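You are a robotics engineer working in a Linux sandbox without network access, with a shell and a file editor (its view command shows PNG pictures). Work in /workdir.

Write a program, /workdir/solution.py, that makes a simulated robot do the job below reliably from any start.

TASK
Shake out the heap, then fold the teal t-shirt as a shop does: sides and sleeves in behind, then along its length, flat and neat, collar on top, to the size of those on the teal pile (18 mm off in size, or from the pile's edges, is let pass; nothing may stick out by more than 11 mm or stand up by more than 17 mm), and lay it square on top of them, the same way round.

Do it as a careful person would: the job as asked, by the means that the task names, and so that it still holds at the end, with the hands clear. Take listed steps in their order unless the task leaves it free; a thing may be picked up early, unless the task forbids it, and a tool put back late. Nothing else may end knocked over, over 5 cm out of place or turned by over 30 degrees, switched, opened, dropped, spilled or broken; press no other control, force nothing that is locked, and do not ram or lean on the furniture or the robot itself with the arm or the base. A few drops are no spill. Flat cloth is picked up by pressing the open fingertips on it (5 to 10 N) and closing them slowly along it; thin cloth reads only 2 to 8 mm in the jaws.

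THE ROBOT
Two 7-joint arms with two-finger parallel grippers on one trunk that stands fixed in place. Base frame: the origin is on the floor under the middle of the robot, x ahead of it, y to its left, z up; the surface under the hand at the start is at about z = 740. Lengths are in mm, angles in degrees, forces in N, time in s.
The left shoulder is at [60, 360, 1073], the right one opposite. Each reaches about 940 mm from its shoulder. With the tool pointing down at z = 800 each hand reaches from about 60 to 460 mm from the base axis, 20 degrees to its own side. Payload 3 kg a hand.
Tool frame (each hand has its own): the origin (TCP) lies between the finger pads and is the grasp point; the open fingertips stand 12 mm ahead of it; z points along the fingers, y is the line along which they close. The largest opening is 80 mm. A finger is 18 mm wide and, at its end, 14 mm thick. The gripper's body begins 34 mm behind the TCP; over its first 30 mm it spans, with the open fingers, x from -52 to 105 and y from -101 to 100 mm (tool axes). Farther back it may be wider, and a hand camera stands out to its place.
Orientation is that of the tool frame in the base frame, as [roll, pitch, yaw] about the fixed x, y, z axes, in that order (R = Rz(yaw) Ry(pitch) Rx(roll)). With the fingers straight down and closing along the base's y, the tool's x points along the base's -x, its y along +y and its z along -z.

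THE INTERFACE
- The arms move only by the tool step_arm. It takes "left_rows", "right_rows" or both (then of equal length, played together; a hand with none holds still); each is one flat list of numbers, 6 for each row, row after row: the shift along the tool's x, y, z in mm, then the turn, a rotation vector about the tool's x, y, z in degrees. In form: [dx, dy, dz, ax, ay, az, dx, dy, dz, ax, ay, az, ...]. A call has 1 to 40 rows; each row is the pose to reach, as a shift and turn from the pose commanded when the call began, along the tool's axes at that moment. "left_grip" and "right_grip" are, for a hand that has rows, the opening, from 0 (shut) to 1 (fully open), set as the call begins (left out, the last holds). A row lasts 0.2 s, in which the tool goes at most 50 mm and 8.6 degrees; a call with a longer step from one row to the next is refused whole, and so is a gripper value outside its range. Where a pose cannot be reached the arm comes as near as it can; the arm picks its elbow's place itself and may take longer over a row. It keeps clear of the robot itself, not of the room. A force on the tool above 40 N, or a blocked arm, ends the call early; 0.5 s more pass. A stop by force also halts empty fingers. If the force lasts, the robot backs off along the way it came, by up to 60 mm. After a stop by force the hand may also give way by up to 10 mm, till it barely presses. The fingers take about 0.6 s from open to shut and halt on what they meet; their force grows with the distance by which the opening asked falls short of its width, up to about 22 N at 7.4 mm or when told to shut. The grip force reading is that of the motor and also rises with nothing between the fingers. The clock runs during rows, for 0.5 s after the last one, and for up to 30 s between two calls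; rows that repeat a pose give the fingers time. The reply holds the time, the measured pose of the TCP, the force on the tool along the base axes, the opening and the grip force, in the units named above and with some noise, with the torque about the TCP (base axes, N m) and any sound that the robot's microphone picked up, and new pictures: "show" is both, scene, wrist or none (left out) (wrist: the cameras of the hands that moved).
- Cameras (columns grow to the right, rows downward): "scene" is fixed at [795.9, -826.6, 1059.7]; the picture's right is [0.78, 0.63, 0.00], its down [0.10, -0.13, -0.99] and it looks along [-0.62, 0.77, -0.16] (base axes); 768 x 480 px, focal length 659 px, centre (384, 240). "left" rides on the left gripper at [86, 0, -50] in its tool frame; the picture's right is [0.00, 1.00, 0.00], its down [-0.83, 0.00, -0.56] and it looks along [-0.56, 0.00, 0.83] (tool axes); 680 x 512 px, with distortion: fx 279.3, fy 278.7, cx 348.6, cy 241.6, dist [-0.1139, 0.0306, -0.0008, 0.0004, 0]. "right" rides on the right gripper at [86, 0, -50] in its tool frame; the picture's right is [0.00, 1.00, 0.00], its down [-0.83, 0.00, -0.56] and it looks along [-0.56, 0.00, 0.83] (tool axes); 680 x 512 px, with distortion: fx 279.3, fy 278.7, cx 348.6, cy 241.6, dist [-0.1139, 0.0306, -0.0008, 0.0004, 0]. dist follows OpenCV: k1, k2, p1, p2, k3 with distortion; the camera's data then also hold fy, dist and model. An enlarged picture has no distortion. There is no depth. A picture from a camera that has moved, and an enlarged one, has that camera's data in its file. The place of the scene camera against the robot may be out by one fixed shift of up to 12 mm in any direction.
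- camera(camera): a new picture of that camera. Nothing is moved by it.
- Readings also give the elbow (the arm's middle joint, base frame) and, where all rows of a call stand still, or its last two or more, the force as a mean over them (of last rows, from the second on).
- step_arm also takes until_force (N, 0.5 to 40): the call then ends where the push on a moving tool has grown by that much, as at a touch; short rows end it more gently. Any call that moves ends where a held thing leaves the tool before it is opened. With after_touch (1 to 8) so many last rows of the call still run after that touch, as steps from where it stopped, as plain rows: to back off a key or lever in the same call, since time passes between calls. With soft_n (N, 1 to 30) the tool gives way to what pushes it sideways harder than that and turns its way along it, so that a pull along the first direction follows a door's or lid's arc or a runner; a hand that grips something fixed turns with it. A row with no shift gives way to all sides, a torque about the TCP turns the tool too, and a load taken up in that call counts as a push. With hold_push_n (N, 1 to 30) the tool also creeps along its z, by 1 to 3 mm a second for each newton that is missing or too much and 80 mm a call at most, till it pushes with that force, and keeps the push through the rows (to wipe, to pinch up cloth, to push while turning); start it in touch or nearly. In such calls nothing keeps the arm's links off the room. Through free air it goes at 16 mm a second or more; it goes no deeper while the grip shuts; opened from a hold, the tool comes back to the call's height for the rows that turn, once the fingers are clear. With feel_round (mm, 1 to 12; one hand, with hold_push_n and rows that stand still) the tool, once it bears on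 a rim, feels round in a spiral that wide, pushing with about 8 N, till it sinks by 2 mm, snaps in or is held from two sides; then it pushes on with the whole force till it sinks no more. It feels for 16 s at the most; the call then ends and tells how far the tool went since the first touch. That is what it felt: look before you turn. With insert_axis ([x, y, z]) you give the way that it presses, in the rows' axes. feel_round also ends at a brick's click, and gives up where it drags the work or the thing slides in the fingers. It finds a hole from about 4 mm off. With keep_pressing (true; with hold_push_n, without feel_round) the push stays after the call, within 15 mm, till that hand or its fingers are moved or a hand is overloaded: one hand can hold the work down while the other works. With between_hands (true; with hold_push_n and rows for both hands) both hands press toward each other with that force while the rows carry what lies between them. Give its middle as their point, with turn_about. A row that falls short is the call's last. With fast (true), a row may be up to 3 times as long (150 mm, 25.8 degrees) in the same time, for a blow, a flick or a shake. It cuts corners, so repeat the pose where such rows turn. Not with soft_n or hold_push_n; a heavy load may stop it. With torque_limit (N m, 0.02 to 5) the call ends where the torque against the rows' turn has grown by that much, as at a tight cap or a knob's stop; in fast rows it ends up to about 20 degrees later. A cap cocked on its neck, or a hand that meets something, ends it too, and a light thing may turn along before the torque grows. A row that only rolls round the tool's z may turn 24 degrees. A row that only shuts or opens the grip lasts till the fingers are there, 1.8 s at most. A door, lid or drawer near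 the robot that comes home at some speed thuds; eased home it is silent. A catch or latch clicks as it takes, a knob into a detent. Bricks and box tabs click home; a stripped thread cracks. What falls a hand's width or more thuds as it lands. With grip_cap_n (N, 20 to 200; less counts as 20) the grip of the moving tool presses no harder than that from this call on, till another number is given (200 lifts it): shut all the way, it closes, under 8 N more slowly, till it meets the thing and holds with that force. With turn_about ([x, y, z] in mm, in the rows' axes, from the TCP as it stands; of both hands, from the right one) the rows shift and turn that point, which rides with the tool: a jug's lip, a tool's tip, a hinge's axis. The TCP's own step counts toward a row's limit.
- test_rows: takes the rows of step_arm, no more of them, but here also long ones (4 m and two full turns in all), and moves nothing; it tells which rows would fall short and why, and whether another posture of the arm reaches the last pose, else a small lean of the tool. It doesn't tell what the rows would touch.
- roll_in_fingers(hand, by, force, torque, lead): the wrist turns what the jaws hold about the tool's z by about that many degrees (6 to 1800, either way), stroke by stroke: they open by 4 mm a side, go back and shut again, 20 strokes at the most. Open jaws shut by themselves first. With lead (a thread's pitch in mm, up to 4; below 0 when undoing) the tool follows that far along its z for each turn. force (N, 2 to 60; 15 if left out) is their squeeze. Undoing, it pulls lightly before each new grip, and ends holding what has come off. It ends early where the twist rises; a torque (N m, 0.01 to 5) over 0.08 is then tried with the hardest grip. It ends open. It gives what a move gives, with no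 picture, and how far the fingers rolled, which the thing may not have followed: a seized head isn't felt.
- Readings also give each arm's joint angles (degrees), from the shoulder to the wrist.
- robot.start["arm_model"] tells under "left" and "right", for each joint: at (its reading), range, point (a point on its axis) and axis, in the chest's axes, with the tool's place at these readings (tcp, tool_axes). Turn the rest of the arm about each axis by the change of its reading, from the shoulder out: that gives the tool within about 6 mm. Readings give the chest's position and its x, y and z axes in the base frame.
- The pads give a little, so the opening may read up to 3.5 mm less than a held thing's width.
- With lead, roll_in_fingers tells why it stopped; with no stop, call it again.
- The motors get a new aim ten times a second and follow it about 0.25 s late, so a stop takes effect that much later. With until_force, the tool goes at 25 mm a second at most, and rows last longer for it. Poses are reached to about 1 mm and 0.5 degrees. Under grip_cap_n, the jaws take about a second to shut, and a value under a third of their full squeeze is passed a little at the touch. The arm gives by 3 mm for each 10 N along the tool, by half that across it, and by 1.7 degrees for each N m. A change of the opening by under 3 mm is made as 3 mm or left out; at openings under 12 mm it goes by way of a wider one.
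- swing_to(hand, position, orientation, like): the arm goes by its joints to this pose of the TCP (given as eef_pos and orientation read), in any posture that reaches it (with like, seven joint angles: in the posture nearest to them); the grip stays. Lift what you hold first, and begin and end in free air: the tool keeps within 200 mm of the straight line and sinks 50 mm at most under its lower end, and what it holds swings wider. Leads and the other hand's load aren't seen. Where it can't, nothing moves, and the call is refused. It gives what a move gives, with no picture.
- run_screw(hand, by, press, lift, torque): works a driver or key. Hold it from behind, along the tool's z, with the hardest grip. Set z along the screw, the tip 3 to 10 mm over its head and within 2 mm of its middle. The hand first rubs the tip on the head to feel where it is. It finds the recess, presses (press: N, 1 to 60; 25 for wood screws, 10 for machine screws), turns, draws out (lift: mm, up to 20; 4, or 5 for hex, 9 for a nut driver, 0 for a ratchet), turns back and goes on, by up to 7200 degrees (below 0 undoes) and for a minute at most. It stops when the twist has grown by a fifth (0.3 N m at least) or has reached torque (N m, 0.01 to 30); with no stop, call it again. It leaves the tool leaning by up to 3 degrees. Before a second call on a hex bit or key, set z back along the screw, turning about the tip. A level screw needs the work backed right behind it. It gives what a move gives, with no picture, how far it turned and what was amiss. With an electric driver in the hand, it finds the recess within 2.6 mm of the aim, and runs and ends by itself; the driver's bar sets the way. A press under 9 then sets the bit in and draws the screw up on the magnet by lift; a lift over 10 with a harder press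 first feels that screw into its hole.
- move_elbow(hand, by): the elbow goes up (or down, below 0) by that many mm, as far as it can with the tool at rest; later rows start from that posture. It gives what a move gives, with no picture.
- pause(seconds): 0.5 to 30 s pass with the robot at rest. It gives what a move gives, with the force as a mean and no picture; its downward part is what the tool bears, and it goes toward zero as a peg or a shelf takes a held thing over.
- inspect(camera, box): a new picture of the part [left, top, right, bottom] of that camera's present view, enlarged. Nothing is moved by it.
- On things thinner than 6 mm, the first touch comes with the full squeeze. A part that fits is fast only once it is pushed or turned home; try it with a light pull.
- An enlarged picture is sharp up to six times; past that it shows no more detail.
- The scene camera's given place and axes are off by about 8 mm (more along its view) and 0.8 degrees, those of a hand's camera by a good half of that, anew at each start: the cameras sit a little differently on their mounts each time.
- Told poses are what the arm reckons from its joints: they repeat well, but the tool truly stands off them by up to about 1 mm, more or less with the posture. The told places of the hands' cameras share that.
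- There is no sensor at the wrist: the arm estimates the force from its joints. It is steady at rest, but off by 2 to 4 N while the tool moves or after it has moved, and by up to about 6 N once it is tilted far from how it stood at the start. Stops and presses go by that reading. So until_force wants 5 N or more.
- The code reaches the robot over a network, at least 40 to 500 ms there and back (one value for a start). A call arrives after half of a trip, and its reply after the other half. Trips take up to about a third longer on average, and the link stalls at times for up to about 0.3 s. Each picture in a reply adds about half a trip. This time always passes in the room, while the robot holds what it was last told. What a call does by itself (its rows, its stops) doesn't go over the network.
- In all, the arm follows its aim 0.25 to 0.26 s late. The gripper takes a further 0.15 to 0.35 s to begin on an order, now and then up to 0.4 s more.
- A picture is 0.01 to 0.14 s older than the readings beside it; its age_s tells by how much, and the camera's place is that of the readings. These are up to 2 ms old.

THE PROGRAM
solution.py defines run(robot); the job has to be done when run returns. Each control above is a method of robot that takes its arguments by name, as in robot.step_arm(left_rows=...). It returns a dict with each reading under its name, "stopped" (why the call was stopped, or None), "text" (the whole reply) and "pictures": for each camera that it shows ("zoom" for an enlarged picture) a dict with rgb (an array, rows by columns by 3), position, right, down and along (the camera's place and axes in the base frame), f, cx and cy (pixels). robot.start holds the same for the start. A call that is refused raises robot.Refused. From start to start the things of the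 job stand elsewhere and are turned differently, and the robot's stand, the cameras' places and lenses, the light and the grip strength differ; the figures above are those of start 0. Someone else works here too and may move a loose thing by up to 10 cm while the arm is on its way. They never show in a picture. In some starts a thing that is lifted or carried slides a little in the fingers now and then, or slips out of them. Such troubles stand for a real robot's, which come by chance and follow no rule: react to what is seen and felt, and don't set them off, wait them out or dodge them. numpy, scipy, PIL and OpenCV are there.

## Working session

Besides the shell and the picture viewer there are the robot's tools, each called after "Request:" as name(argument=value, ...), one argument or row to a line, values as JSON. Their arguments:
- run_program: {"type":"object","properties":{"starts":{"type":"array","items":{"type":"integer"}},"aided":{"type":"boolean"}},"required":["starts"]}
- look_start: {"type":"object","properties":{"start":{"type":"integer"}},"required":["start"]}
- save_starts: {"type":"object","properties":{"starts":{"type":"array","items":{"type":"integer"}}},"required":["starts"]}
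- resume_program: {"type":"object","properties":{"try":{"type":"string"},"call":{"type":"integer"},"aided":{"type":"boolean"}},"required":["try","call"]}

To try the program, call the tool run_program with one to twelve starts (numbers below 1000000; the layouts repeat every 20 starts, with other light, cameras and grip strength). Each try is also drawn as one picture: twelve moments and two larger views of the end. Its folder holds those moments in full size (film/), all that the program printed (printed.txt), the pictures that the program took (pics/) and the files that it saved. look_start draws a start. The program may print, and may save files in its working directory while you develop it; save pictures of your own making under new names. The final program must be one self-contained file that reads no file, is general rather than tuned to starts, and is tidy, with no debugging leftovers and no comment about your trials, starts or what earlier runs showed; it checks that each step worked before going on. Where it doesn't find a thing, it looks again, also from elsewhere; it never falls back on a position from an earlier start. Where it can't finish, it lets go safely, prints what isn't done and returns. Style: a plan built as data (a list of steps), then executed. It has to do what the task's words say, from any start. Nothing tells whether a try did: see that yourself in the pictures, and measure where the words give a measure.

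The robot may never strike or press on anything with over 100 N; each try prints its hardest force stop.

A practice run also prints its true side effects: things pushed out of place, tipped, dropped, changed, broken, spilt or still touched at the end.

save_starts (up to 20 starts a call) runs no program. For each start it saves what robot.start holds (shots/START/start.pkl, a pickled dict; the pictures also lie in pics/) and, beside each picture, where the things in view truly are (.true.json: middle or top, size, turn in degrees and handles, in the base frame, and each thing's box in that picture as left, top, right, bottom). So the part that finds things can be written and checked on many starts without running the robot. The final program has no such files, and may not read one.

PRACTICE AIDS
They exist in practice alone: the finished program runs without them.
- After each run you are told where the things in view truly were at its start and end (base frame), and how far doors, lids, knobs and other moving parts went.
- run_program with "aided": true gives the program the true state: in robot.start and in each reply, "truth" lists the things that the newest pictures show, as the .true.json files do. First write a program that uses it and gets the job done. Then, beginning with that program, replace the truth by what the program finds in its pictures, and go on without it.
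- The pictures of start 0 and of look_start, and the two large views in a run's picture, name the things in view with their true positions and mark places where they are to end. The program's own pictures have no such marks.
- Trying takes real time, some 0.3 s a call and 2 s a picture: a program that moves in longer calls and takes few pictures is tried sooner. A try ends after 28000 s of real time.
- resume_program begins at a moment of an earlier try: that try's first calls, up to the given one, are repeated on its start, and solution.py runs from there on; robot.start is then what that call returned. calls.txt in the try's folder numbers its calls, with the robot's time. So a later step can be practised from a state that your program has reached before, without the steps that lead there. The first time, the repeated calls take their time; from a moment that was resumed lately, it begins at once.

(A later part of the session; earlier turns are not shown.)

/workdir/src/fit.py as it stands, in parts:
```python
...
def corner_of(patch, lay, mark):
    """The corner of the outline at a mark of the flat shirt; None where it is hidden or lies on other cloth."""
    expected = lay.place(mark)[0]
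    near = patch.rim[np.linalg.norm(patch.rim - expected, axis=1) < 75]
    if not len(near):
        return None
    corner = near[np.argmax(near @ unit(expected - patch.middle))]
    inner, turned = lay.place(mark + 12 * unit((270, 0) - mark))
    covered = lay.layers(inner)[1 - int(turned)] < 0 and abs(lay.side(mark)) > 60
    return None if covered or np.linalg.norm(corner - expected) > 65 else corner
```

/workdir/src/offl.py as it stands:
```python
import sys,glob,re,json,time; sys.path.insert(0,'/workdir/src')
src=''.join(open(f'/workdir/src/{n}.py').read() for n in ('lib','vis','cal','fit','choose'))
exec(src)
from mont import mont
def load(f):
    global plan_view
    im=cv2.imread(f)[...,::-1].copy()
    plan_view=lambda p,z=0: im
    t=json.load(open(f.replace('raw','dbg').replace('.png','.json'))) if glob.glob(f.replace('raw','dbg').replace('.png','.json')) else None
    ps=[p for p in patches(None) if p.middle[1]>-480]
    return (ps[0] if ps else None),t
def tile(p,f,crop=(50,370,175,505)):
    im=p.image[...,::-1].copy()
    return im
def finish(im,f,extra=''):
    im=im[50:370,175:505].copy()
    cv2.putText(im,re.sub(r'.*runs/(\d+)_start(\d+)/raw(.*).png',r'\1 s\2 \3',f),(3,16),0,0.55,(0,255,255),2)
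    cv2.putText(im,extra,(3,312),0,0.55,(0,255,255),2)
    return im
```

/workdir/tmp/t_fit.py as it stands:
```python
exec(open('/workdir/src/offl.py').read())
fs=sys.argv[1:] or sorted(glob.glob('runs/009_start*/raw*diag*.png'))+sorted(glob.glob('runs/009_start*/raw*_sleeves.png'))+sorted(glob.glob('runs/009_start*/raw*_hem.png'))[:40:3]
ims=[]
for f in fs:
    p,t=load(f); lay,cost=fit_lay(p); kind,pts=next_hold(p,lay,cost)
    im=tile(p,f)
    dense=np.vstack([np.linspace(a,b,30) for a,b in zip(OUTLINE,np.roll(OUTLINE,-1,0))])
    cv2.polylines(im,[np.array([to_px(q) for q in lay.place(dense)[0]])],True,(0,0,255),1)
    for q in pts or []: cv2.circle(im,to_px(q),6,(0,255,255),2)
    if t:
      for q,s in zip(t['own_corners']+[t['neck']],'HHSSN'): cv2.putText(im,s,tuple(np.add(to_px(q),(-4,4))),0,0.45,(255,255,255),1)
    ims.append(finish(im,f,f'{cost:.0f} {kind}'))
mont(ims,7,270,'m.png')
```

```bash
cd /workdir && cat src/e5.py
```

```text
MID = 25.0
FAR = 750.0
PARK = {h: ((440, 460 * SIDE[h], 1080), down(-30 * SIDE[h])) for h in HANDS}
HOME = {"left": [10, -25, 0, 135, 0, 70, 35], "right": [-10, -25, 0, 135, 0, 70, -35]}
SURVEY = ((470, 330, 1300, 0, -17, 0), (520, 480, 1080, -55, 0, 0), (480, 330, 1120, 0, 20, 0),
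          (560, 220, 1080, 45, -5, 0), (500, 330, 1100, 0, -5, 25))


def closing(direction, near):
    """The yaw nearest to the given one at which the jaws close along a direction."""
    return wrap(heading(direction) - 90, near, 180)


class Job:
    def __init__(self, robot, V):
        self.robot, self.arms, self.V = robot, Arms(robot), V
        self.arms.note(robot.start)

    # ------------------------------------------------------------ looking
    def survey(self):
        A = self.arms
        shots = [(h, self.robot.start["pictures"][h]) for h in HANDS]
        for x, y, z, yaw, pitch, roll in SURVEY:
            r = A.move({h: ((x, SIDE[h] * y, z), down(SIDE[h] * yaw, pitch, SIDE[h] * roll)) for h in HANDS}, hold=1, show="wrist", tag="survey")
            shots += [(h, r["pictures"][h]) for h in HANDS]
        A.mounts = mount_errors(shots)
        A.move({"right": ((500, -450, 1250), down(0, -20)), "left": PARK["left"]}, tag="overview")
        found = patches(A.picture("right"), 775)
        pile = min(found, key=lambda p: p.middle[1])
        self.pile_at = pile.middle
        self.measure_pile()

    def measure_pile(self):
        A = self.arms
        A.move({"right": ((self.pile_at[0] + 50, self.pile_at[1], 1100), down(0, -25))}, hold=1, tag="pile look")
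        pile = min(patches(A.picture("right"), 775), key=lambda p: np.linalg.norm(p.middle - self.pile_at))
        self.pile_at, self.pile_up, length, width = box_of(pile, pile.pink.mean(0) - pile.print.mean(0))
        log("pile", self.pile_at, heading(self.pile_up), length, width)
        dump("pile", pile, [self.pile_at], A.truth)

    def shirt_in(self, pic, z=TABLE + 4):
        found = [p for p in patches(pic, z) if np.linalg.norm(p.middle - self.pile_at) > 130]
        if not found:
            raise Trouble("no shirt in view")
        return found[0]

    def look(self, name, z=TABLE + 4, where=(470, MID, 1330)):
        A = self.arms
        A.move({"right": (where, down(0, -17)), "left": PARK["left"]}, grip={k: 1 for k in HANDS}, hold=1, tag="look " + name)
        for h in HANDS:
            if abs(A.last[h + "_joint angles"][2]) > 80:
                self.untwist(h)
        shirt = self.shirt_in(A.picture("right"), z)
        dump(name, shirt, truth=A.truth)
        if A.truth:
            log("   truth", A.truth)
        return shirt

    def untwist(self, h):
        A = self.arms
        try:
            A.last = self.robot.swing_to(hand=h, position=A.last[h + "_eef_pos"], orientation=A.last[h + "_orientation"], like=HOME[h])
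            A.n += 1
            A.cmd[h] = A.pose(h)
            log("untwist", h, A.last[h + "_joint angles"])
        except self.robot.Refused as e:
            log("untwist refused", e)

    # ------------------------------------------------------------ handling
    def pinch(self, grasps, opening=48.0, follow=None, top=TABLE):
        """grasps: hand -> (xy, orientation)"""
        A = self.arms
        for h, (q, _) in grasps.items():
            if not in_reach(h, q):
                log("out of reach", h, q)
        A.move({h: [(at(q, top + 100), R), (at(q, top + 24), R)] for h, (q, R) in grasps.items()}, grip={h: opening / 80 for h in grasps}, tag="hover")
        A.move({h: (at(q, top + 17), R) for h, (q, R) in grasps.items()}, hold=3, hold_push_n=6, tag="touch")
        if follow:
            A.move({h: (A.cmd[h][0] + at(follow[h], 0), None) for h in grasps}, step=4, grip={h: 0 for h in grasps}, hold_push_n=6, tag="shut")
        else:
            A.move({h: (None, None) for h in grasps}, grip={h: 0 for h in grasps}, hold_push_n=6, tag="shut")
        return all(A.width(h) > 0.5 for h in grasps)

    def pinch_edges(self, edges, near, depth, slant=0.0, top=TABLE):
        """edges: hand -> (point on the edge, outward direction)"""
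        A = self.arms
        for margin in (self.V["margin"], -4.0):
            opening = depth + margin if margin > 0 else depth + 12
            grasps = {h: (q + (margin - opening / 2) * out, lean(down(closing(out, near[h])), -out, slant)) for h, (q, out) in edges.items()}
            follow = {h: -out * opening / 2 * self.V["follow"] for h, (q, out) in edges.items()} if self.V["follow"] else None
            if self.pinch(grasps, opening, follow, top):
                return
            log("MISSED edge")
            A.move({h: [(None, None)] * 2 + [(A.cmd[h][0] + (0, 0, 40), None)] for h in edges}, grip={h: 0.5 for h in edges}, tag="again")
        raise Trouble("the edge did not come into the jaws")

    def pinch_tips(self, shirt, tips, inset=15):
        turn = 90 - heading(tips["left"] - tips["right"]) if len(tips) == 2 else 0
        grasps = {}
        for h, tip in tips.items():
            out = shirt.outward(tip)
            grasps[h] = (tip - inset * out, down(closing(left_of(out), -60 * SIDE[h] - turn / 2 if len(tips) == 2 else 0)))
        if not self.pinch(grasps):
            raise Trouble("the cloth did not come into the jaws")

    def let_go(self, hands, wipe=None, opening=0.35, **kw):
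        A = self.arms
        goals = {}
        for h in hands:
            p = A.cmd[h][0]
            q = p if wipe is None else p + at(wipe, 0)
            goals[h] = [(p, None)] * 3 + [((p + q) / 2, None), (q, None), (q + (0, 0, 70), None)]
        A.move(goals, grip={h: opening for h in hands}, tag="release", **kw)

    def clear(self):
        A = self.arms
        A.cmd = {h: A.pose(h) for h in HANDS}
        A.move({h: [(None, None)] * 3 for h in HANDS}, grip={h: 1 for h in HANDS}, tag="clear")
        for h in HANDS:
            p = A.cmd[h][0]
            out = unit(p[:2] - SHOULDER[h])
            r = np.clip(np.linalg.norm(p[:2] - SHOULDER[h]), 380, 700)
            try:
                A.move({h: (at(SHOULDER[h] + r * out, max(p[2], 950)), None)}, tag="up")
            except Trouble:
                pass

    def shake(self, hands):
        A = self.arms
        offs = [(0, 0), (50, 30), (-50, -10), (-50, -10), (50, 30), (50, 30), (-50, -10), (-50, -10), (40, 20), (0, 0)]
        A.play({h: [(A.cmd[h][0] + (dx, 0, dz), A.cmd[h][1]) for dx, dz in offs] for h in hands}, fast=True, tag="shake")

    def drag_out(self, h):
        """Hang the shirt from one hand, and draw it out along the table to that hand's side."""
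        A, o, s = self.arms, other(h), SIDE[h]
        aside = ((400, -s * 480, 1150), down(0))
        A.move({h: [(A.cmd[h][0] + (0, 0, 120), None), ((430, -s * 50, 1330), down(0)), ((450, -s * 100, 1260), down(0)), ((480, s * 380, 790), down(0))],
                o: [aside] * 3 + [((480, -s * 150, 1300), down(0, -17))]}, grip={o: 1}, hold=1, tag="drag")
        if A.width(h) < 0.5:
            raise Trouble("the shirt slipped out")
        shirt = self.shirt_in(A.picture(o))
        tip = shirt.farthest(A.pose(h)[0])
        dump("tail", shirt, [tip], A.truth)
        return shirt, tip

    def spread(self, span, hang, end=FAR, edge=False, wipe=None, mirror=False):
        """Both hands hold: lift, stretch, shake, lay."""
        A = self.arms
        p = {h: A.cmd[h][0] for h in HANDS}
        turn = 90 - heading(p["left"] - p["right"])
        R = {h: down(np.clip(yaw_of(h, *A.cmd[h]) + turn, *sorted((50 * SIDE[h], -150 * SIDE[h])))) for h in HANDS}
        z = TABLE + hang + 60

        def both(x, half, z):
            return {h: ((x, MID + SIDE[h] * half, z), R[h]) for h in HANDS}

        A.move({h: [(p[h] + (0, 0, 60), None), both(430, span / 2, z)[h]] for h in HANDS}, tag="lift")
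        A.move(both(430, span / 2 + 70, z), step=5, until_force=5, tag="taut")
        half = (A.pose("left")[0][1] - A.pose("right")[0][1] - 14) / 2
        log("span", 2 * half)
        A.move(both(430, half, z), tag="ease")
        self.shake(HANDS)
        if min(A.width(h) for h in HANDS) < 0.5:
            raise Trouble("the shirt slipped out")
        start = max(end - hang - 60, 265)
        if edge:
            way = [(215, z), (215, z), (215, z), (225, z - 110), (330, z - 150), (end - 50, TABLE + 60), (end, TABLE + 22)]
        else:
            way = [(start, z), (start, z - 35), (end - 50, TABLE + 60), (end, TABLE + 22)]
        A.move({h: [both(x, half, zz)[h] for x, zz in way] for h in HANDS}, step=40, tag="lay")
        self.let_go(HANDS, wipe, 0.35 if wipe is not None else 0.6)
        return 2 * half

    # ------------------------------------------------------------ steps
    def shake_out(self):
        A = self.arms
        A.move({"right": ((480, -300, 1150), down(0, -25))}, hold=1, tag="heap look")
        heap = self.shirt_in(A.picture("right"), 790)
        dump("heap", heap, [heap.middle], A.truth)
        A.move({"right": [(at(heap.middle, 950), down(0)), (at(heap.middle, 810), down(0))]}, tag="heap")
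        A.move({"right": (None, None)}, grip={"right": 0}, tag="shut")
        A.move({"right": ((480, -250, 1180), down(0))}, tag="lift")
        self.shake(["right"])
        A.move({"right": [((480, -270, 1100), down(0)), ((480, 60, 790), down(0))]}, tag="drag")
        self.held = A.cmd["right"][0][:2]
        self.let_go(["right"], opening=1)

    def diagonal(self, shirt, h, tip, tails):
        A = self.arms
        self.pinch_tips(shirt, {h: tip})
        for k in range(tails - 1):
            shirt, tip = self.drag_out(h)
            self.pinch_tips(shirt, {other(h): tip}, 12)
            if k < tails - 2:
                self.let_go([h], opening=1)
                h = other(h)
        self.spread(430, 350, end=720)

    def lay_out(self):
        A, V = self.arms, self.V
        last = "heap"
        for attempt in range(8):
            shirt = self.look(last, where=(470, -100, 1330) if last == "heap" else (470, MID, 1330))
            fit, a, b = find_hem(shirt)
            log("STATE", last, "area", shirt.area, "hem", round(fit, 2), a, b, "print", shirt.shows_print)
            try:
                if last == "heap":
                    last = "diagonal"
                    self.diagonal(shirt, "right", shirt.farthest(self.held), V["tails"])
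                elif fit < (0.8 if last == "diagonal" else 0.6):
                    if last == "diagonal":
                        ends = [shirt.extreme(vec(0.3, s)) for s in (1, -1)]
                        apex = shirt.extreme(left_of(unit(ends[0] - ends[1])))
                        sleeve = max(ends, key=lambda q: np.linalg.norm(q - apex))
                        pair = sorted([sleeve, apex], key=lambda q: -q[1])
                        log("triangle", ends, apex)
                        last = "sleeves"
                        self.pinch_tips(shirt, dict(zip(HANDS, pair)))
                        self.spread(380, 410)
                    else:
                        last = "diagonal"
                        self.diagonal(shirt, "right", shirt.extreme(vec(0.3, -1)), 3)
                else:
                    up = -left_of(unit(a - b))
                    misfit, neck, square = find_neck(shirt, (a + b) / 2, up)
                    length = np.linalg.norm(neck - (a + b) / 2)
                    whole = misfit < 4.5 and 455 < length < 515
                    axis = unit(neck - (a + b) / 2)
                    reach = [((shirt.rim - neck) @ (s * left_of(axis))).max() for s in (1, -1)]
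                    log("   neck", round(misfit, 1), neck, "length", round(length), "reach", np.round(reach), "hem width", np.linalg.norm(a - b))
                    if (whole or last == "hem") and (up[0] > 0) == shirt.shows_print:
                        last = "diagonal"
                        log("WRONG WAY")
                        self.diagonal(shirt, "left", min(a, b, key=lambda q: q[1]), 2)
                    elif whole and up[0] > 0 and (min(reach) > 215 or last == "shoulders"):
                        self.flat = (shirt, a, b, neck)
                        return
                    elif whole or last == "hem":
                        last = "shoulders"
                        pts = [shirt.edge(neck - 150 * axis + s * V["half"] * left_of(axis), axis) for s in (1, -1)]
                        pts.sort(key=lambda q: -q[1])
                        if V["edge_pinch"]:
                            self.pinch_edges({h: (q, axis) for h, q in zip(HANDS, pts)}, {h: -90 * SIDE[h] for h in HANDS}, V["depth"])
                        elif not self.pinch({h: (q - 26 * axis, down(-90 * SIDE[h] + heading(axis) - (180 * np.sign(heading(axis)) if axis[0] < 0 else 0))) for h, q in zip(HANDS, pts)}, 36):
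                            raise Trouble("missed")
                        self.spread(2 * V["half"] - 40, 440, edge=V["over_edge"], wipe=vec(35, 0))
                    else:
                        last = "hem"
                        self.pinch_tips(shirt, dict(zip(HANDS, sorted([a, b], key=lambda q: -q[1]))))
                        self.spread(240, 490, edge=V["over_edge"])
            except Trouble as e:
                log("TROUBLE", e)
                self.clear()
                last = "trouble"
        raise Trouble("the shirt would not lie flat")

    def fold(self, edges, near, line, inward, depth, slant, rest):
        """Turn the edges over the line that passes through a point, square to inward."""
        A = self.arms
        self.pinch_edges({h: (q, -inward) for h, q in edges.items()}, near, depth, slant)
        goals = {}
        for h in edges:
            p = A.cmd[h][0]
            radius = (line - p[:2]) @ inward - 3
            R = down(closing(inward, near[h]))
            goals[h] = [(at(p[:2] + inward * radius * (1 - np.cos(a)), p[2] + 0.8 * radius * np.sin(a) + (rest - p[2]) * a / np.pi), R) for a in np.linspace(0, np.pi, 13)[1:]]
        A.move({h: g[:6] for h, g in goals.items()}, step=30, tag="fold up", show="wrist")
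        A.move({h: g[6:] for h, g in goals.items()}, step=30, tag="fold down", show="wrist")
        self.let_go(list(edges), wipe=inward * self.V["wipe"], opening=0.3)

    def fold_side(self, s):
        A, V = self.arms, self.V
        shirt, a, b, neck = self.flat
        hem, up = (a + b) / 2, unit(neck - (a + b) / 2)
        out = s * left_of(up)
        if s == 1:
            line = hem + 105 * out
        else:
            shirt = self.look("side", TABLE + 6)
            stations = np.arange(40, 400, 30.0)
            folded = np.array([(shirt.edge(hem + k * up, -out) - hem) @ -out for k in stations])
            log("first fold at", folded.round())
            line = hem + (211 - np.median(folded)) * out
        corner = shirt.edge(shirt.edge(hem + 100 * up + 130 * out, -up) + 20 * up, out)
        cuff = shirt.extreme(out + 0.3 * up)
        cuff = shirt.edge(cuff - 18 * up - 60 * out, out)
        log("side", s, corner, cuff)
        far = "left" if s == 1 else "right"
        self.fold({far: cuff, other(far): corner}, {h: 0 for h in HANDS}, line, -out, V["depth"], 0, TABLE + 24)

    def fold_length(self):
        A, V = self.arms, self.V
        _, a, b, neck = self.flat
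        strip = self.look("strip", TABLE + 8)
        middle, up, length, width = box_of(strip, neck - (a + b) / 2)
        log("strip", middle, heading(up), length, width)
        edges = {h: strip.edge(middle + SIDE[h] * (width / 2 - 22) * left_of(up), -up) for h in HANDS}
        self.up = up
        self.fold(edges, {h: -90 * SIDE[h] for h in HANDS}, middle - 3 * up, up, V["depth"] + 4, V["slant"], TABLE + 36)

    def transfer(self):
        A, V = self.arms, self.V
        packet = self.look("packet", TABLE + 12, (600, MID, 1150))
        middle, up, length, width = box_of(packet, self.up)
        log("packet", middle, heading(up), length, width)
        if V["side_hold"]:
            out, size, away, near = -left_of(up), width, left_of(self.pile_up), 0
        else:
            out, size, away, near = -up, length, -self.pile_up, 90
        depth = V["deep"]
        self.pinch_edges({"right": (packet.edge(middle, out), out)}, {"right": near}, depth, V["slant"] + 5, top=TABLE + 8)
        p, R = A.cmd["right"]
        hang = size - depth + 8
        yaw = closing(out, near)
        A.move({"right": [(at(p[:2] - out * hang * (1 - np.cos(a)) * 0.9, p[2] + hang * np.sin(a)), down(yaw)) for a in np.linspace(0, np.pi / 2, 7)[1:]]
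                + [(at(p[:2] - out * hang * 0.7, 1060), down(yaw))],
                "left": ((430, 330, 1000), down(-90, 60))}, step=30, tag="raise", show="wrist")
        end = self.pile_at + away * (size / 2 - depth + V["pull"])
        R = down(closing(away, 0 if V["side_hold"] else -90))
        foot = end - away * (hang + 15)
        A.move({"right": [((560, -350, 1080), down((yaw + yaw_of("right", foot, R)) / 2)), (at(foot, 1060), R)],
                "left": [((430, 200, 1000), down(-90, 60)), ((450, -130, 950), down(-90, 70))]}, step=30, turn=6, hold=3, tag="carry", show="both")
        way = []
        for t in np.linspace(0, 1, 9):
            a = t * np.pi / 2
            way.append((at(foot + away * (hang + 15) * np.sin(a) ** 1.6, 781 + 26 + (hang - 14) * np.cos(a) ** 1.6), lean(R, -away, V["lean"] * t)))
        A.move({"right": way[:5], "left": (None, None)}, step=25, tag="lay", show="wrist")
        A.move({"right": way[5:], "left": (None, None)}, step=25, hold=1, tag="lay", show="wrist")
        p, R = A.cmd["right"]
        A.move({"right": [(p, None)] * 3 + [(p + at(away * 20, 2), None), (p + at(away * 40, 8), None), (p + at(away * 45, 90), None)], "left": (None, None)}, grip={"right": 0.35}, tag="release", show="wrist")
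        A.move({"right": ((self.pile_at[0] + 50, self.pile_at[1], 1120), down(0, -25))}, hold=1, grip={"right": 1}, tag="final look")
        done = min(patches(A.picture("right"), 795), key=lambda p: np.linalg.norm(p.middle - self.pile_at))
        dump("done", done, truth=A.truth)
        log("   truth", A.truth)
        self.robot.inspect(camera="right", box=[200, 90, 480, 330])


def run(robot):
    k = layout(robot)
    V = dict(tails=2 + k % 2, half=(120, 150)[k // 2 % 2], edge_pinch=k % 3 != 0, over_edge=k // 4 % 2 == 1,
             depth=(20, 28)[k // 2 % 2], margin=(8, 4)[k // 6 % 2], follow=(1, 0)[k % 4 == 3], wipe=(25, 0)[k % 3 == 2], slant=(0, 10)[k % 2],
             side_hold=k % 3 == 1, deep=(26, 36)[k // 3 % 2], lean=(35, 15)[k % 4 == 2], pull=0)
    log(V)
    job = Job(robot, V)
    try:
        job.survey()
        job.shake_out()
        job.lay_out()
        job.fold_side(1)
        job.fold_side(-1)
        job.fold_length()
        job.transfer()
    except Trouble as e:
        log("FAILED", e)
        job.clear()
```

```bash
cd /workdir && cat src/e8.py; cat src/mock.py src/strip.py src/mont.py
```

```text
def run(robot):
    k = layout(robot)
    A = Arms(robot)
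    A.note(robot.start)
    PARK = {h: ((440, 460 * SIDE[h], 1080), down(-30 * SIDE[h])) for h in HANDS}
    mid = (25, 0)[k % 2]
    A.move({"right": ((450, -250, 1080), down(0)), "left": PARK["left"]})

    def clearance(s, slant, pitch, yaw):
        far, near = ("left", "right") if s == 1 else ("right", "left")
        log("=== side", s, "slant", slant, "pitch", pitch, "yaw", yaw, "mid", mid)
        try:
            Rn = lean(down(yaw * s, pitch), (0, s), slant)
            A.move({far: ((760, mid + s * 160, 900), down(0)), near: ((400, mid - s * 100, 950), Rn)}, tag="pre")
            A.move({far: ((760, mid + s * 160, 860), None), near: ((400, mid + s * 250, 860), Rn)}, tag="hover")
            A.move({far: ((760, mid + s * 160, 765), None), near: ((400, mid + s * 250, 765), Rn)}, tag="down")
            arc = np.linspace(0, np.pi, 13)[1:]
            g = {far: [((760, mid + s * (105 + 55 * np.cos(a)), 765 + 45 * np.sin(a)), None) for a in arc],
                 near: [((400, mid + s * (105 + 145 * np.cos(a)), 765 + 115 * np.sin(a)), None) for a in arc]}
            for i in range(0, 12, 3):
                A.move({h: v[i:i + 3] for h, v in g.items()}, tag="arc", show="scene" if i == 3 and s == 1 else "none")
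            A.move({h: (A.cmd[h][0] + (0, 0, 120), None) for h in HANDS}, tag="up")
        except Trouble as e:
            log("TROUBLE", e)
            A.cmd = {h: A.pose(h) for h in HANDS}
        try:
            A.move({near: ((440, -s * 300, 1080), down(0))}, tag="back")
            A.move({far: ((440, s * 300, 1080), down(0))}, tag="back")
        except Trouble as e:
            log("TROUBLE", e)

    slant, pitch, yaw = [(0, 0, 0), (12, 0, 0), (20, 0, 0), (0, -20, 0), (12, -20, 0), (0, 0, 30)][k // 2 % 6]
    clearance(1, slant, pitch, yaw)
    A.move({"left": PARK["left"]})

    def boxes(name):
        c = vec(A.boxes[0][0])
        A.move({"right": [(at(A.cmd["right"][0], max(A.cmd["right"][0][2], 900)), None), ((c[0] + 50, c[1], 1150), down(0, -25))]}, hold=1, tag="look")
        A.picture("right")
        log("BOXES", name, A.boxes)
        upper = max(A.boxes, key=lambda b: b[0][2])
        lower = min(A.boxes, key=lambda b: b[0][2])
        return vec(lower[0][:2]), lower[1]

    def push(c, th, s, length, turn, slip, slant, z):
        n = s * left_of(toward(th))
        def pose(c, th, gap):
            n = s * left_of(toward(th))
            return at(c - n * (107.5 + gap), z), lean(down(90 + th), n, slant)
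        gap = 9 * np.cos(np.radians(slant)) + 12 * np.sin(np.radians(slant))
        p, R = pose(c, th, gap + 25)
        A.move({"right": [(at(p, 900), R), (p, R)]}, grip={"right": 1}, tag="beside")
        way = [pose(c, th, gap)]
        for i in range(20):
            th += turn / 20
            c = c + length / 20 * s * left_of(toward(th + slip))
            way.append(pose(c, th, gap))
        log("AIM", c.round(), round(th, 1))
        A.boxes = [(list(at(c, 771)), th, 0)]
        A.move({"right": way}, step=16, tag="push", show="wrist")
        A.boxes = [(list(at(c, 771)), th, 0)]
        A.move({"right": pose(c, th, gap + 25)}, tag="off")

    A.move({"right": ((500, -500, 1250), down(0, -20))})
    A.picture("right")
    heap = A.truth["centre"]
    A.move({"right": [(at(heap, 950), down(0)), (at(heap, 810), down(0))]}, tag="heap")
    A.move({"right": (None, None)}, grip={"right": 0}, tag="shut")
    A.move({"left": ((400, 640, 1150), down(0))})
    A.move({"right": [(at(heap, 1050), None), ((450, 100, 1050), None), ((450, 300, 830), None)]}, tag="away")
    A.move({"right": [(None, None)] * 3 + [((450, 100, 1000), None)]}, grip={"right": 1}, tag="drop")
    c, th = boxes("start")
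    push(c, th, 1, 120, 0, 0, 0, 759)
    c, th = boxes("straight")
    sign = -1 if th > 0 else 1
    turn, slip = [(15, 0), (30, 0), (45, 0), (0, 12), (0, 22), (30, -15), (45, -20), (30, 12), (0, -18), (60, -25), (20, 10), (20, -10)][k % 12]
    log("TURN", sign * turn, "SLIP", sign * slip)
    push(c, th, 1, 250, sign * turn, sign * slip, 0, 759)
    c, th = boxes("curve")
    push(c, th, -1, 250, -sign * turn, sign * slip, 30, 758)
    c, th = boxes("back")
    push(c, th, -1, 60, 0, 0, 0, 778)
    c, th = boxes("upper only")
"""Dry run: checks row limits, reach and Python errors with a flat picture of the table."""
import sys, os, pickle, runpy, json
sys.path.insert(0,'/workdir/src')
import numpy as np, cv2
from scipy.spatial.transform import Rotation as Rot
import kin
class Refused(Exception): pass
class Mock:
    Refused=Refused
    def __init__(s, textures, truth=None):
        s.start=pickle.load(open('/workdir/shots/0/start.pkl','rb'))
        s.start['truth']=json.load(open('/workdir/shots/0/pics/000_right.true.json'))['things']
        s.tex=textures; s.k=0; s.t=0; s.n=0
        s.P={h:np.array(s.start[h+'_eef_pos']) for h in('left','right')}
        s.R={h:Rot.from_euler('xyz',s.start[h+'_orientation'],degrees=True).as_matrix() for h in s.P}
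        s.q={h:np.array(s.start[h+'_joint angles']) for h in s.P}
        s.w={h:80. for h in s.P}
    def reply(s,stopped=None):
        r={'stopped':stopped,'text':'','time':s.t,'pictures':{},'truth':s.start['truth']}
        for h in s.P:
            r.update({h+'_eef_pos':list(s.P[h].round(1)),h+'_orientation':list(Rot.from_matrix(s.R[h]).as_euler('xyz',degrees=True)),h+'_force':[0,0,0],h+'_gripper_width':s.w[h],h+'_grasp_force':20,h+'_joint angles':list(s.q[h])})
        return r
    def step_arm(s,fast=False,show=None,until_force=None,**kw):
        s.n+=1; n=0; paths={}
        for h in s.P:
            rows=kw.get(h+'_rows')
            if rows is None:
                assert h+'_grip' not in kw,'grip without rows'
                continue
            rows=np.array(rows).reshape(-1,6); assert 1<=len(rows)<=40; assert n in(0,len(rows)); n=len(rows)
            if h+'_grip' in kw: assert 0<=kw[h+'_grip']<=1; s.w[h]=max(3.5,80*kw[h+'_grip'])
            paths[h]=[(s.P[h]+s.R[h]@r[:3],s.R[h]@Rot.from_rotvec(r[3:],degrees=True).as_matrix()) for r in rows]
        worst={}; close=1e9
        for i in range(n):
            for h in paths:
                p,R=paths[h][i]
                d=np.linalg.norm(p-s.P[h]); a=np.degrees(Rot.from_matrix(s.R[h].T@R).magnitude())
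                assert d<=50*(3 if fast else 1)+.01 and a<=8.6*(3 if fast else 1),(s.n,h,i,d,a)
                q,e,ea=kin.ik(h,p,R,s.q[h]*[1,1,.9,1,.9,1,1],40)
                if e>2 or ea>1: worst[h]=max(worst.get(h,(0,)),(round(e),round(ea),i,list(p.round()),list(q.round())))
                s.P[h],s.R[h],s.q[h]=p,R,q
            close=min(close,s.gap())
        if worst: print('call',s.n,'unreachable',str(worst).replace('np.float64',''))
        if close<40: print('call',s.n,'arms close',round(close))
        s.t+=0.2*n+0.8
        r=s.reply()
        if show in('wrist','both'):
            for h in paths: r['pictures'][h]=s.pic(h,False)
        return r
    def gap(s):
        S={}
        for h in s.P:
            P,T,pts,ax=kin.fk(h,s.q[h],True); b=[]
            for a,c,r in((pts[1],pts[3],75),(pts[3],pts[4],70),(pts[4],P-T[:,2]*210,60),(P-T[:,2]*210,P-T[:,2]*100,50)):
                b+=[(*(a+(c-a)*t),r) for t in np.linspace(0,1,5)]
            b+=[(*(P+T@[0,y,-65]),35) for y in(-70,-35,0,35,70)]+[(*(P+T@[90,0,-55]),22),(*P,15)]
            S[h]=np.array(b)
        a,b=S['left'],S['right']
        return (np.linalg.norm(a[:,None,:3]-b[None,:,:3],axis=2)-a[:,None,3]-b[None,:,3]).min()
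    def pic(s,h,adv=True):
        p=dict(s.start['pictures'][h]); R=s.R[h]
        p.update(position=s.P[h]+R@[86,0,-50],right=R@[0,1,0],down=R@[-.826,0,-.5635],along=R@[-.5635,0,.826])
        u,v=np.meshgrid(np.arange(680.),np.arange(512.))
        K=np.array([[p['f'],0,p['cx']],[0,p['fy'],p['cy']],[0,0,1]])
        n=cv2.undistortPoints(np.stack([u,v],-1).reshape(-1,1,2),K,p['dist']).reshape(512,680,2)
        d=n[...,:1]*p['right']+n[...,1:]*p['down']+p['along']
        X=p['position']+d*((744-p['position'][2])/np.minimum(d[...,2:],-1e-3))
        tex=s.tex[min(s.k,len(s.tex)-1)]; s.k+=adv
        p['rgb']=cv2.remap(tex,((700-X[...,1])/2).astype('f4'),((950-X[...,0])/2).astype('f4'),cv2.INTER_LINEAR,borderValue=(120,110,100))
        return p
    def camera(s,camera):
        s.n+=1; return {'pictures':{camera:s.pic(camera)},'truth':s.start['truth'],'stopped':None,'text':''}
    def inspect(s,camera,box): s.n+=1; return {'pictures':{'zoom':s.pic(camera,False)},'stopped':None,'text':''}
    def swing_to(s,hand,position,orientation,like=None):
        s.n+=1; s.q[hand]=kin.ik(hand,s.P[hand],s.R[hand],like)[0]; return s.reply()
    def pause(s,seconds): s.n+=1; s.t+=seconds; return s.reply()

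def texture(name):
    rng=np.random.default_rng(0)
    im=np.clip(cv2.GaussianBlur(rng.normal(0,60,(400,900,1)),(0,0),2)[...,None]+[170,125,85],0,255).astype('u1')
    def poly(P,c=(45,100,88)): cv2.fillPoly(im,[np.int32([((700-y)/2,(950-x)/2) for x,y in P])],c)
    def cake(x,y,d=1):
        poly([(x,y-35),(x+d*45,y),(x,y+35)],(225,150,160)); poly([(x,y-28),(x-d*40,y-20),(x-d*40,y+20),(x,y+28)],(200,160,60))
    poly([(360,-600),(590,-600),(590,-805),(360,-805)]); cake(480,-702)
    half=[(0,172),(293,172),(270,235),(383,262),(444,140),(470,80),(488,55),(479,40),(474,20),(473,0)]
    T=half+[(a,-b) for a,b in half[::-1]]
    if name=='heap': poly([(497+110*np.cos(a),-275+100*np.sin(a)) for a in np.arange(0,6.2,.5)])
    if name=='blob': poly([(480,90),(600,-40),(560,-150),(400,-130)])
    if name=='tailR': poly([(480,-390),(560,-100),(500,110),(400,-100)])
    if name=='tailL': poly([(480,390),(560,100),(500,-110),(400,100)])
    if name=='tri': poly([(730,300),(730,-250),(560,-120),(420,120),(520,170)])
    if name=='sleeves': poly([(370+min(a,400),25+b) for a,b in T])
    if name=='hem': poly([(765-a,25+np.clip(b,-200,200)) for a,b in T]); cake(400,25,-1)
    if name=='wrong': poly([(765-a,25+np.clip(b,-200,200)) for a,b in T])
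    if name=='flat': poly([(310+a,25+b) for a,b in T])
    if name=='side': poly([(310+a,25+min(b,106)) for a,b in T])
    if name=='strip': poly([(310+a,25+np.clip(b,-106,106)) for a,b in T])
    if name=='packet': poly([(310+max(a,244),25+np.clip(b,-106,106)) for a,b in T])
    return im
if __name__=='__main__':
    tex=[texture(n) for n in sys.argv[2:]]
    os.makedirs('/workdir/tmp/mock',exist_ok=True); os.chdir('/workdir/tmp/mock'); os.system('rm -f *')
    m=Mock(tex); G=runpy.run_path('/workdir/solution.py'); G['run'].__globals__['layout']=lambda r:int(sys.argv[1])
    G['run'](m); print('calls',m.n,'time',round(m.t))
import sys,glob,re,os; sys.path.insert(0,'/workdir/src')
import cv2, numpy as np
from mont import mont
# usage: strip.py run cols width starts... : one row of debug views per start
run,cols,w=sys.argv[1],int(sys.argv[2]),int(sys.argv[3])
skip=os.environ.get('SKIP','pile|heap|tail')
files=[]
for s in sys.argv[4:]:
    f=[x for x in sorted(glob.glob(f'runs/{run}_start{s}/dbg*.png')) if not re.search(skip,x)]
    f+= [np.zeros((400,900,3),'u1')]*((-len(f))%cols)
    files+=f
ims=[]
for f in files:
    im=cv2.imread(f) if isinstance(f,str) else f
    im=(im[80:400,530:860] if isinstance(f,str) and 'done' in f else im[50:370,175:505]).copy()
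    if isinstance(f,str): cv2.putText(im,re.sub(r'.*start(\d+)/dbg(.*).png',r's\1 \2',f),(3,18),0,0.65,(0,255,255),2)
    ims.append(im)
mont(ims,cols,w,'m.png')
import sys, glob, cv2, numpy as np
def mont(files, cols, w, out, crop=None, label=True):
    ims=[]
    for f in files:
        im=cv2.imread(f) if isinstance(f,str) else f
        if crop: im=im[crop[0]:crop[1],crop[2]:crop[3]]
        im=cv2.resize(im,(w,int(im.shape[0]*w/im.shape[1])),interpolation=cv2.INTER_AREA)
        if label and isinstance(f,str): cv2.putText(im,f.replace('runs/','').replace('pics/','').replace('.png','').replace('.jpg','').replace('start','s'),(3,14),0,0.45,(0,255,255),1)
        ims.append(im)
    H=max(i.shape[0] for i in ims)
    ims=[np.pad(i,((0,H-i.shape[0]),(0,0),(0,0))) for i in ims]
    while len(ims)%cols: ims.append(np.zeros_like(ims[0]))
    cv2.imwrite('/workdir/tmp/'+out,np.vstack([np.hstack(ims[i:i+cols]) for i in range(0,len(ims),cols)]))
if __name__=='__main__':
    mont(sys.argv[3:],int(sys.argv[1]),int(sys.argv[2]),'m.png')
```

```bash
cd /workdir && sed -i 's/covered = lay.layers(inner)\[1 - int(turned)\] < 0/covered = lay.layers(inner[None])[1 - int(turned)][0] < 0/' src/fit.py && time python3 tmp/t_fit.py; nproc; ls runs
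```

```text
2
002_start1
003_start0
004_start5
004_start6
005_start14
005_start15
005_start2
005_start5
005_start6
005_start9
006_start20
006_start21
006_start22
006_start23
006_start24
006_start25
006_start26
006_start27
006_start28
006_start29
006_start30
006_start31
007_start0
007_start13
007_start16
007_start17
007_start3
007_start8
008_start0
009_start0
009_start1
009_start10
009_start11
009_start2
009_start3
009_start4
009_start5
009_start6
009_start7
009_start8
009_start9
010_start10
011_start5
012_start0
012_start1
012_start10
012_start11
012_start2
012_start3
012_start4
012_start5
012_start6
012_start7
012_start8
012_start9
real	0m9.847s
user	0m13.813s
sys	0m0.172s
```

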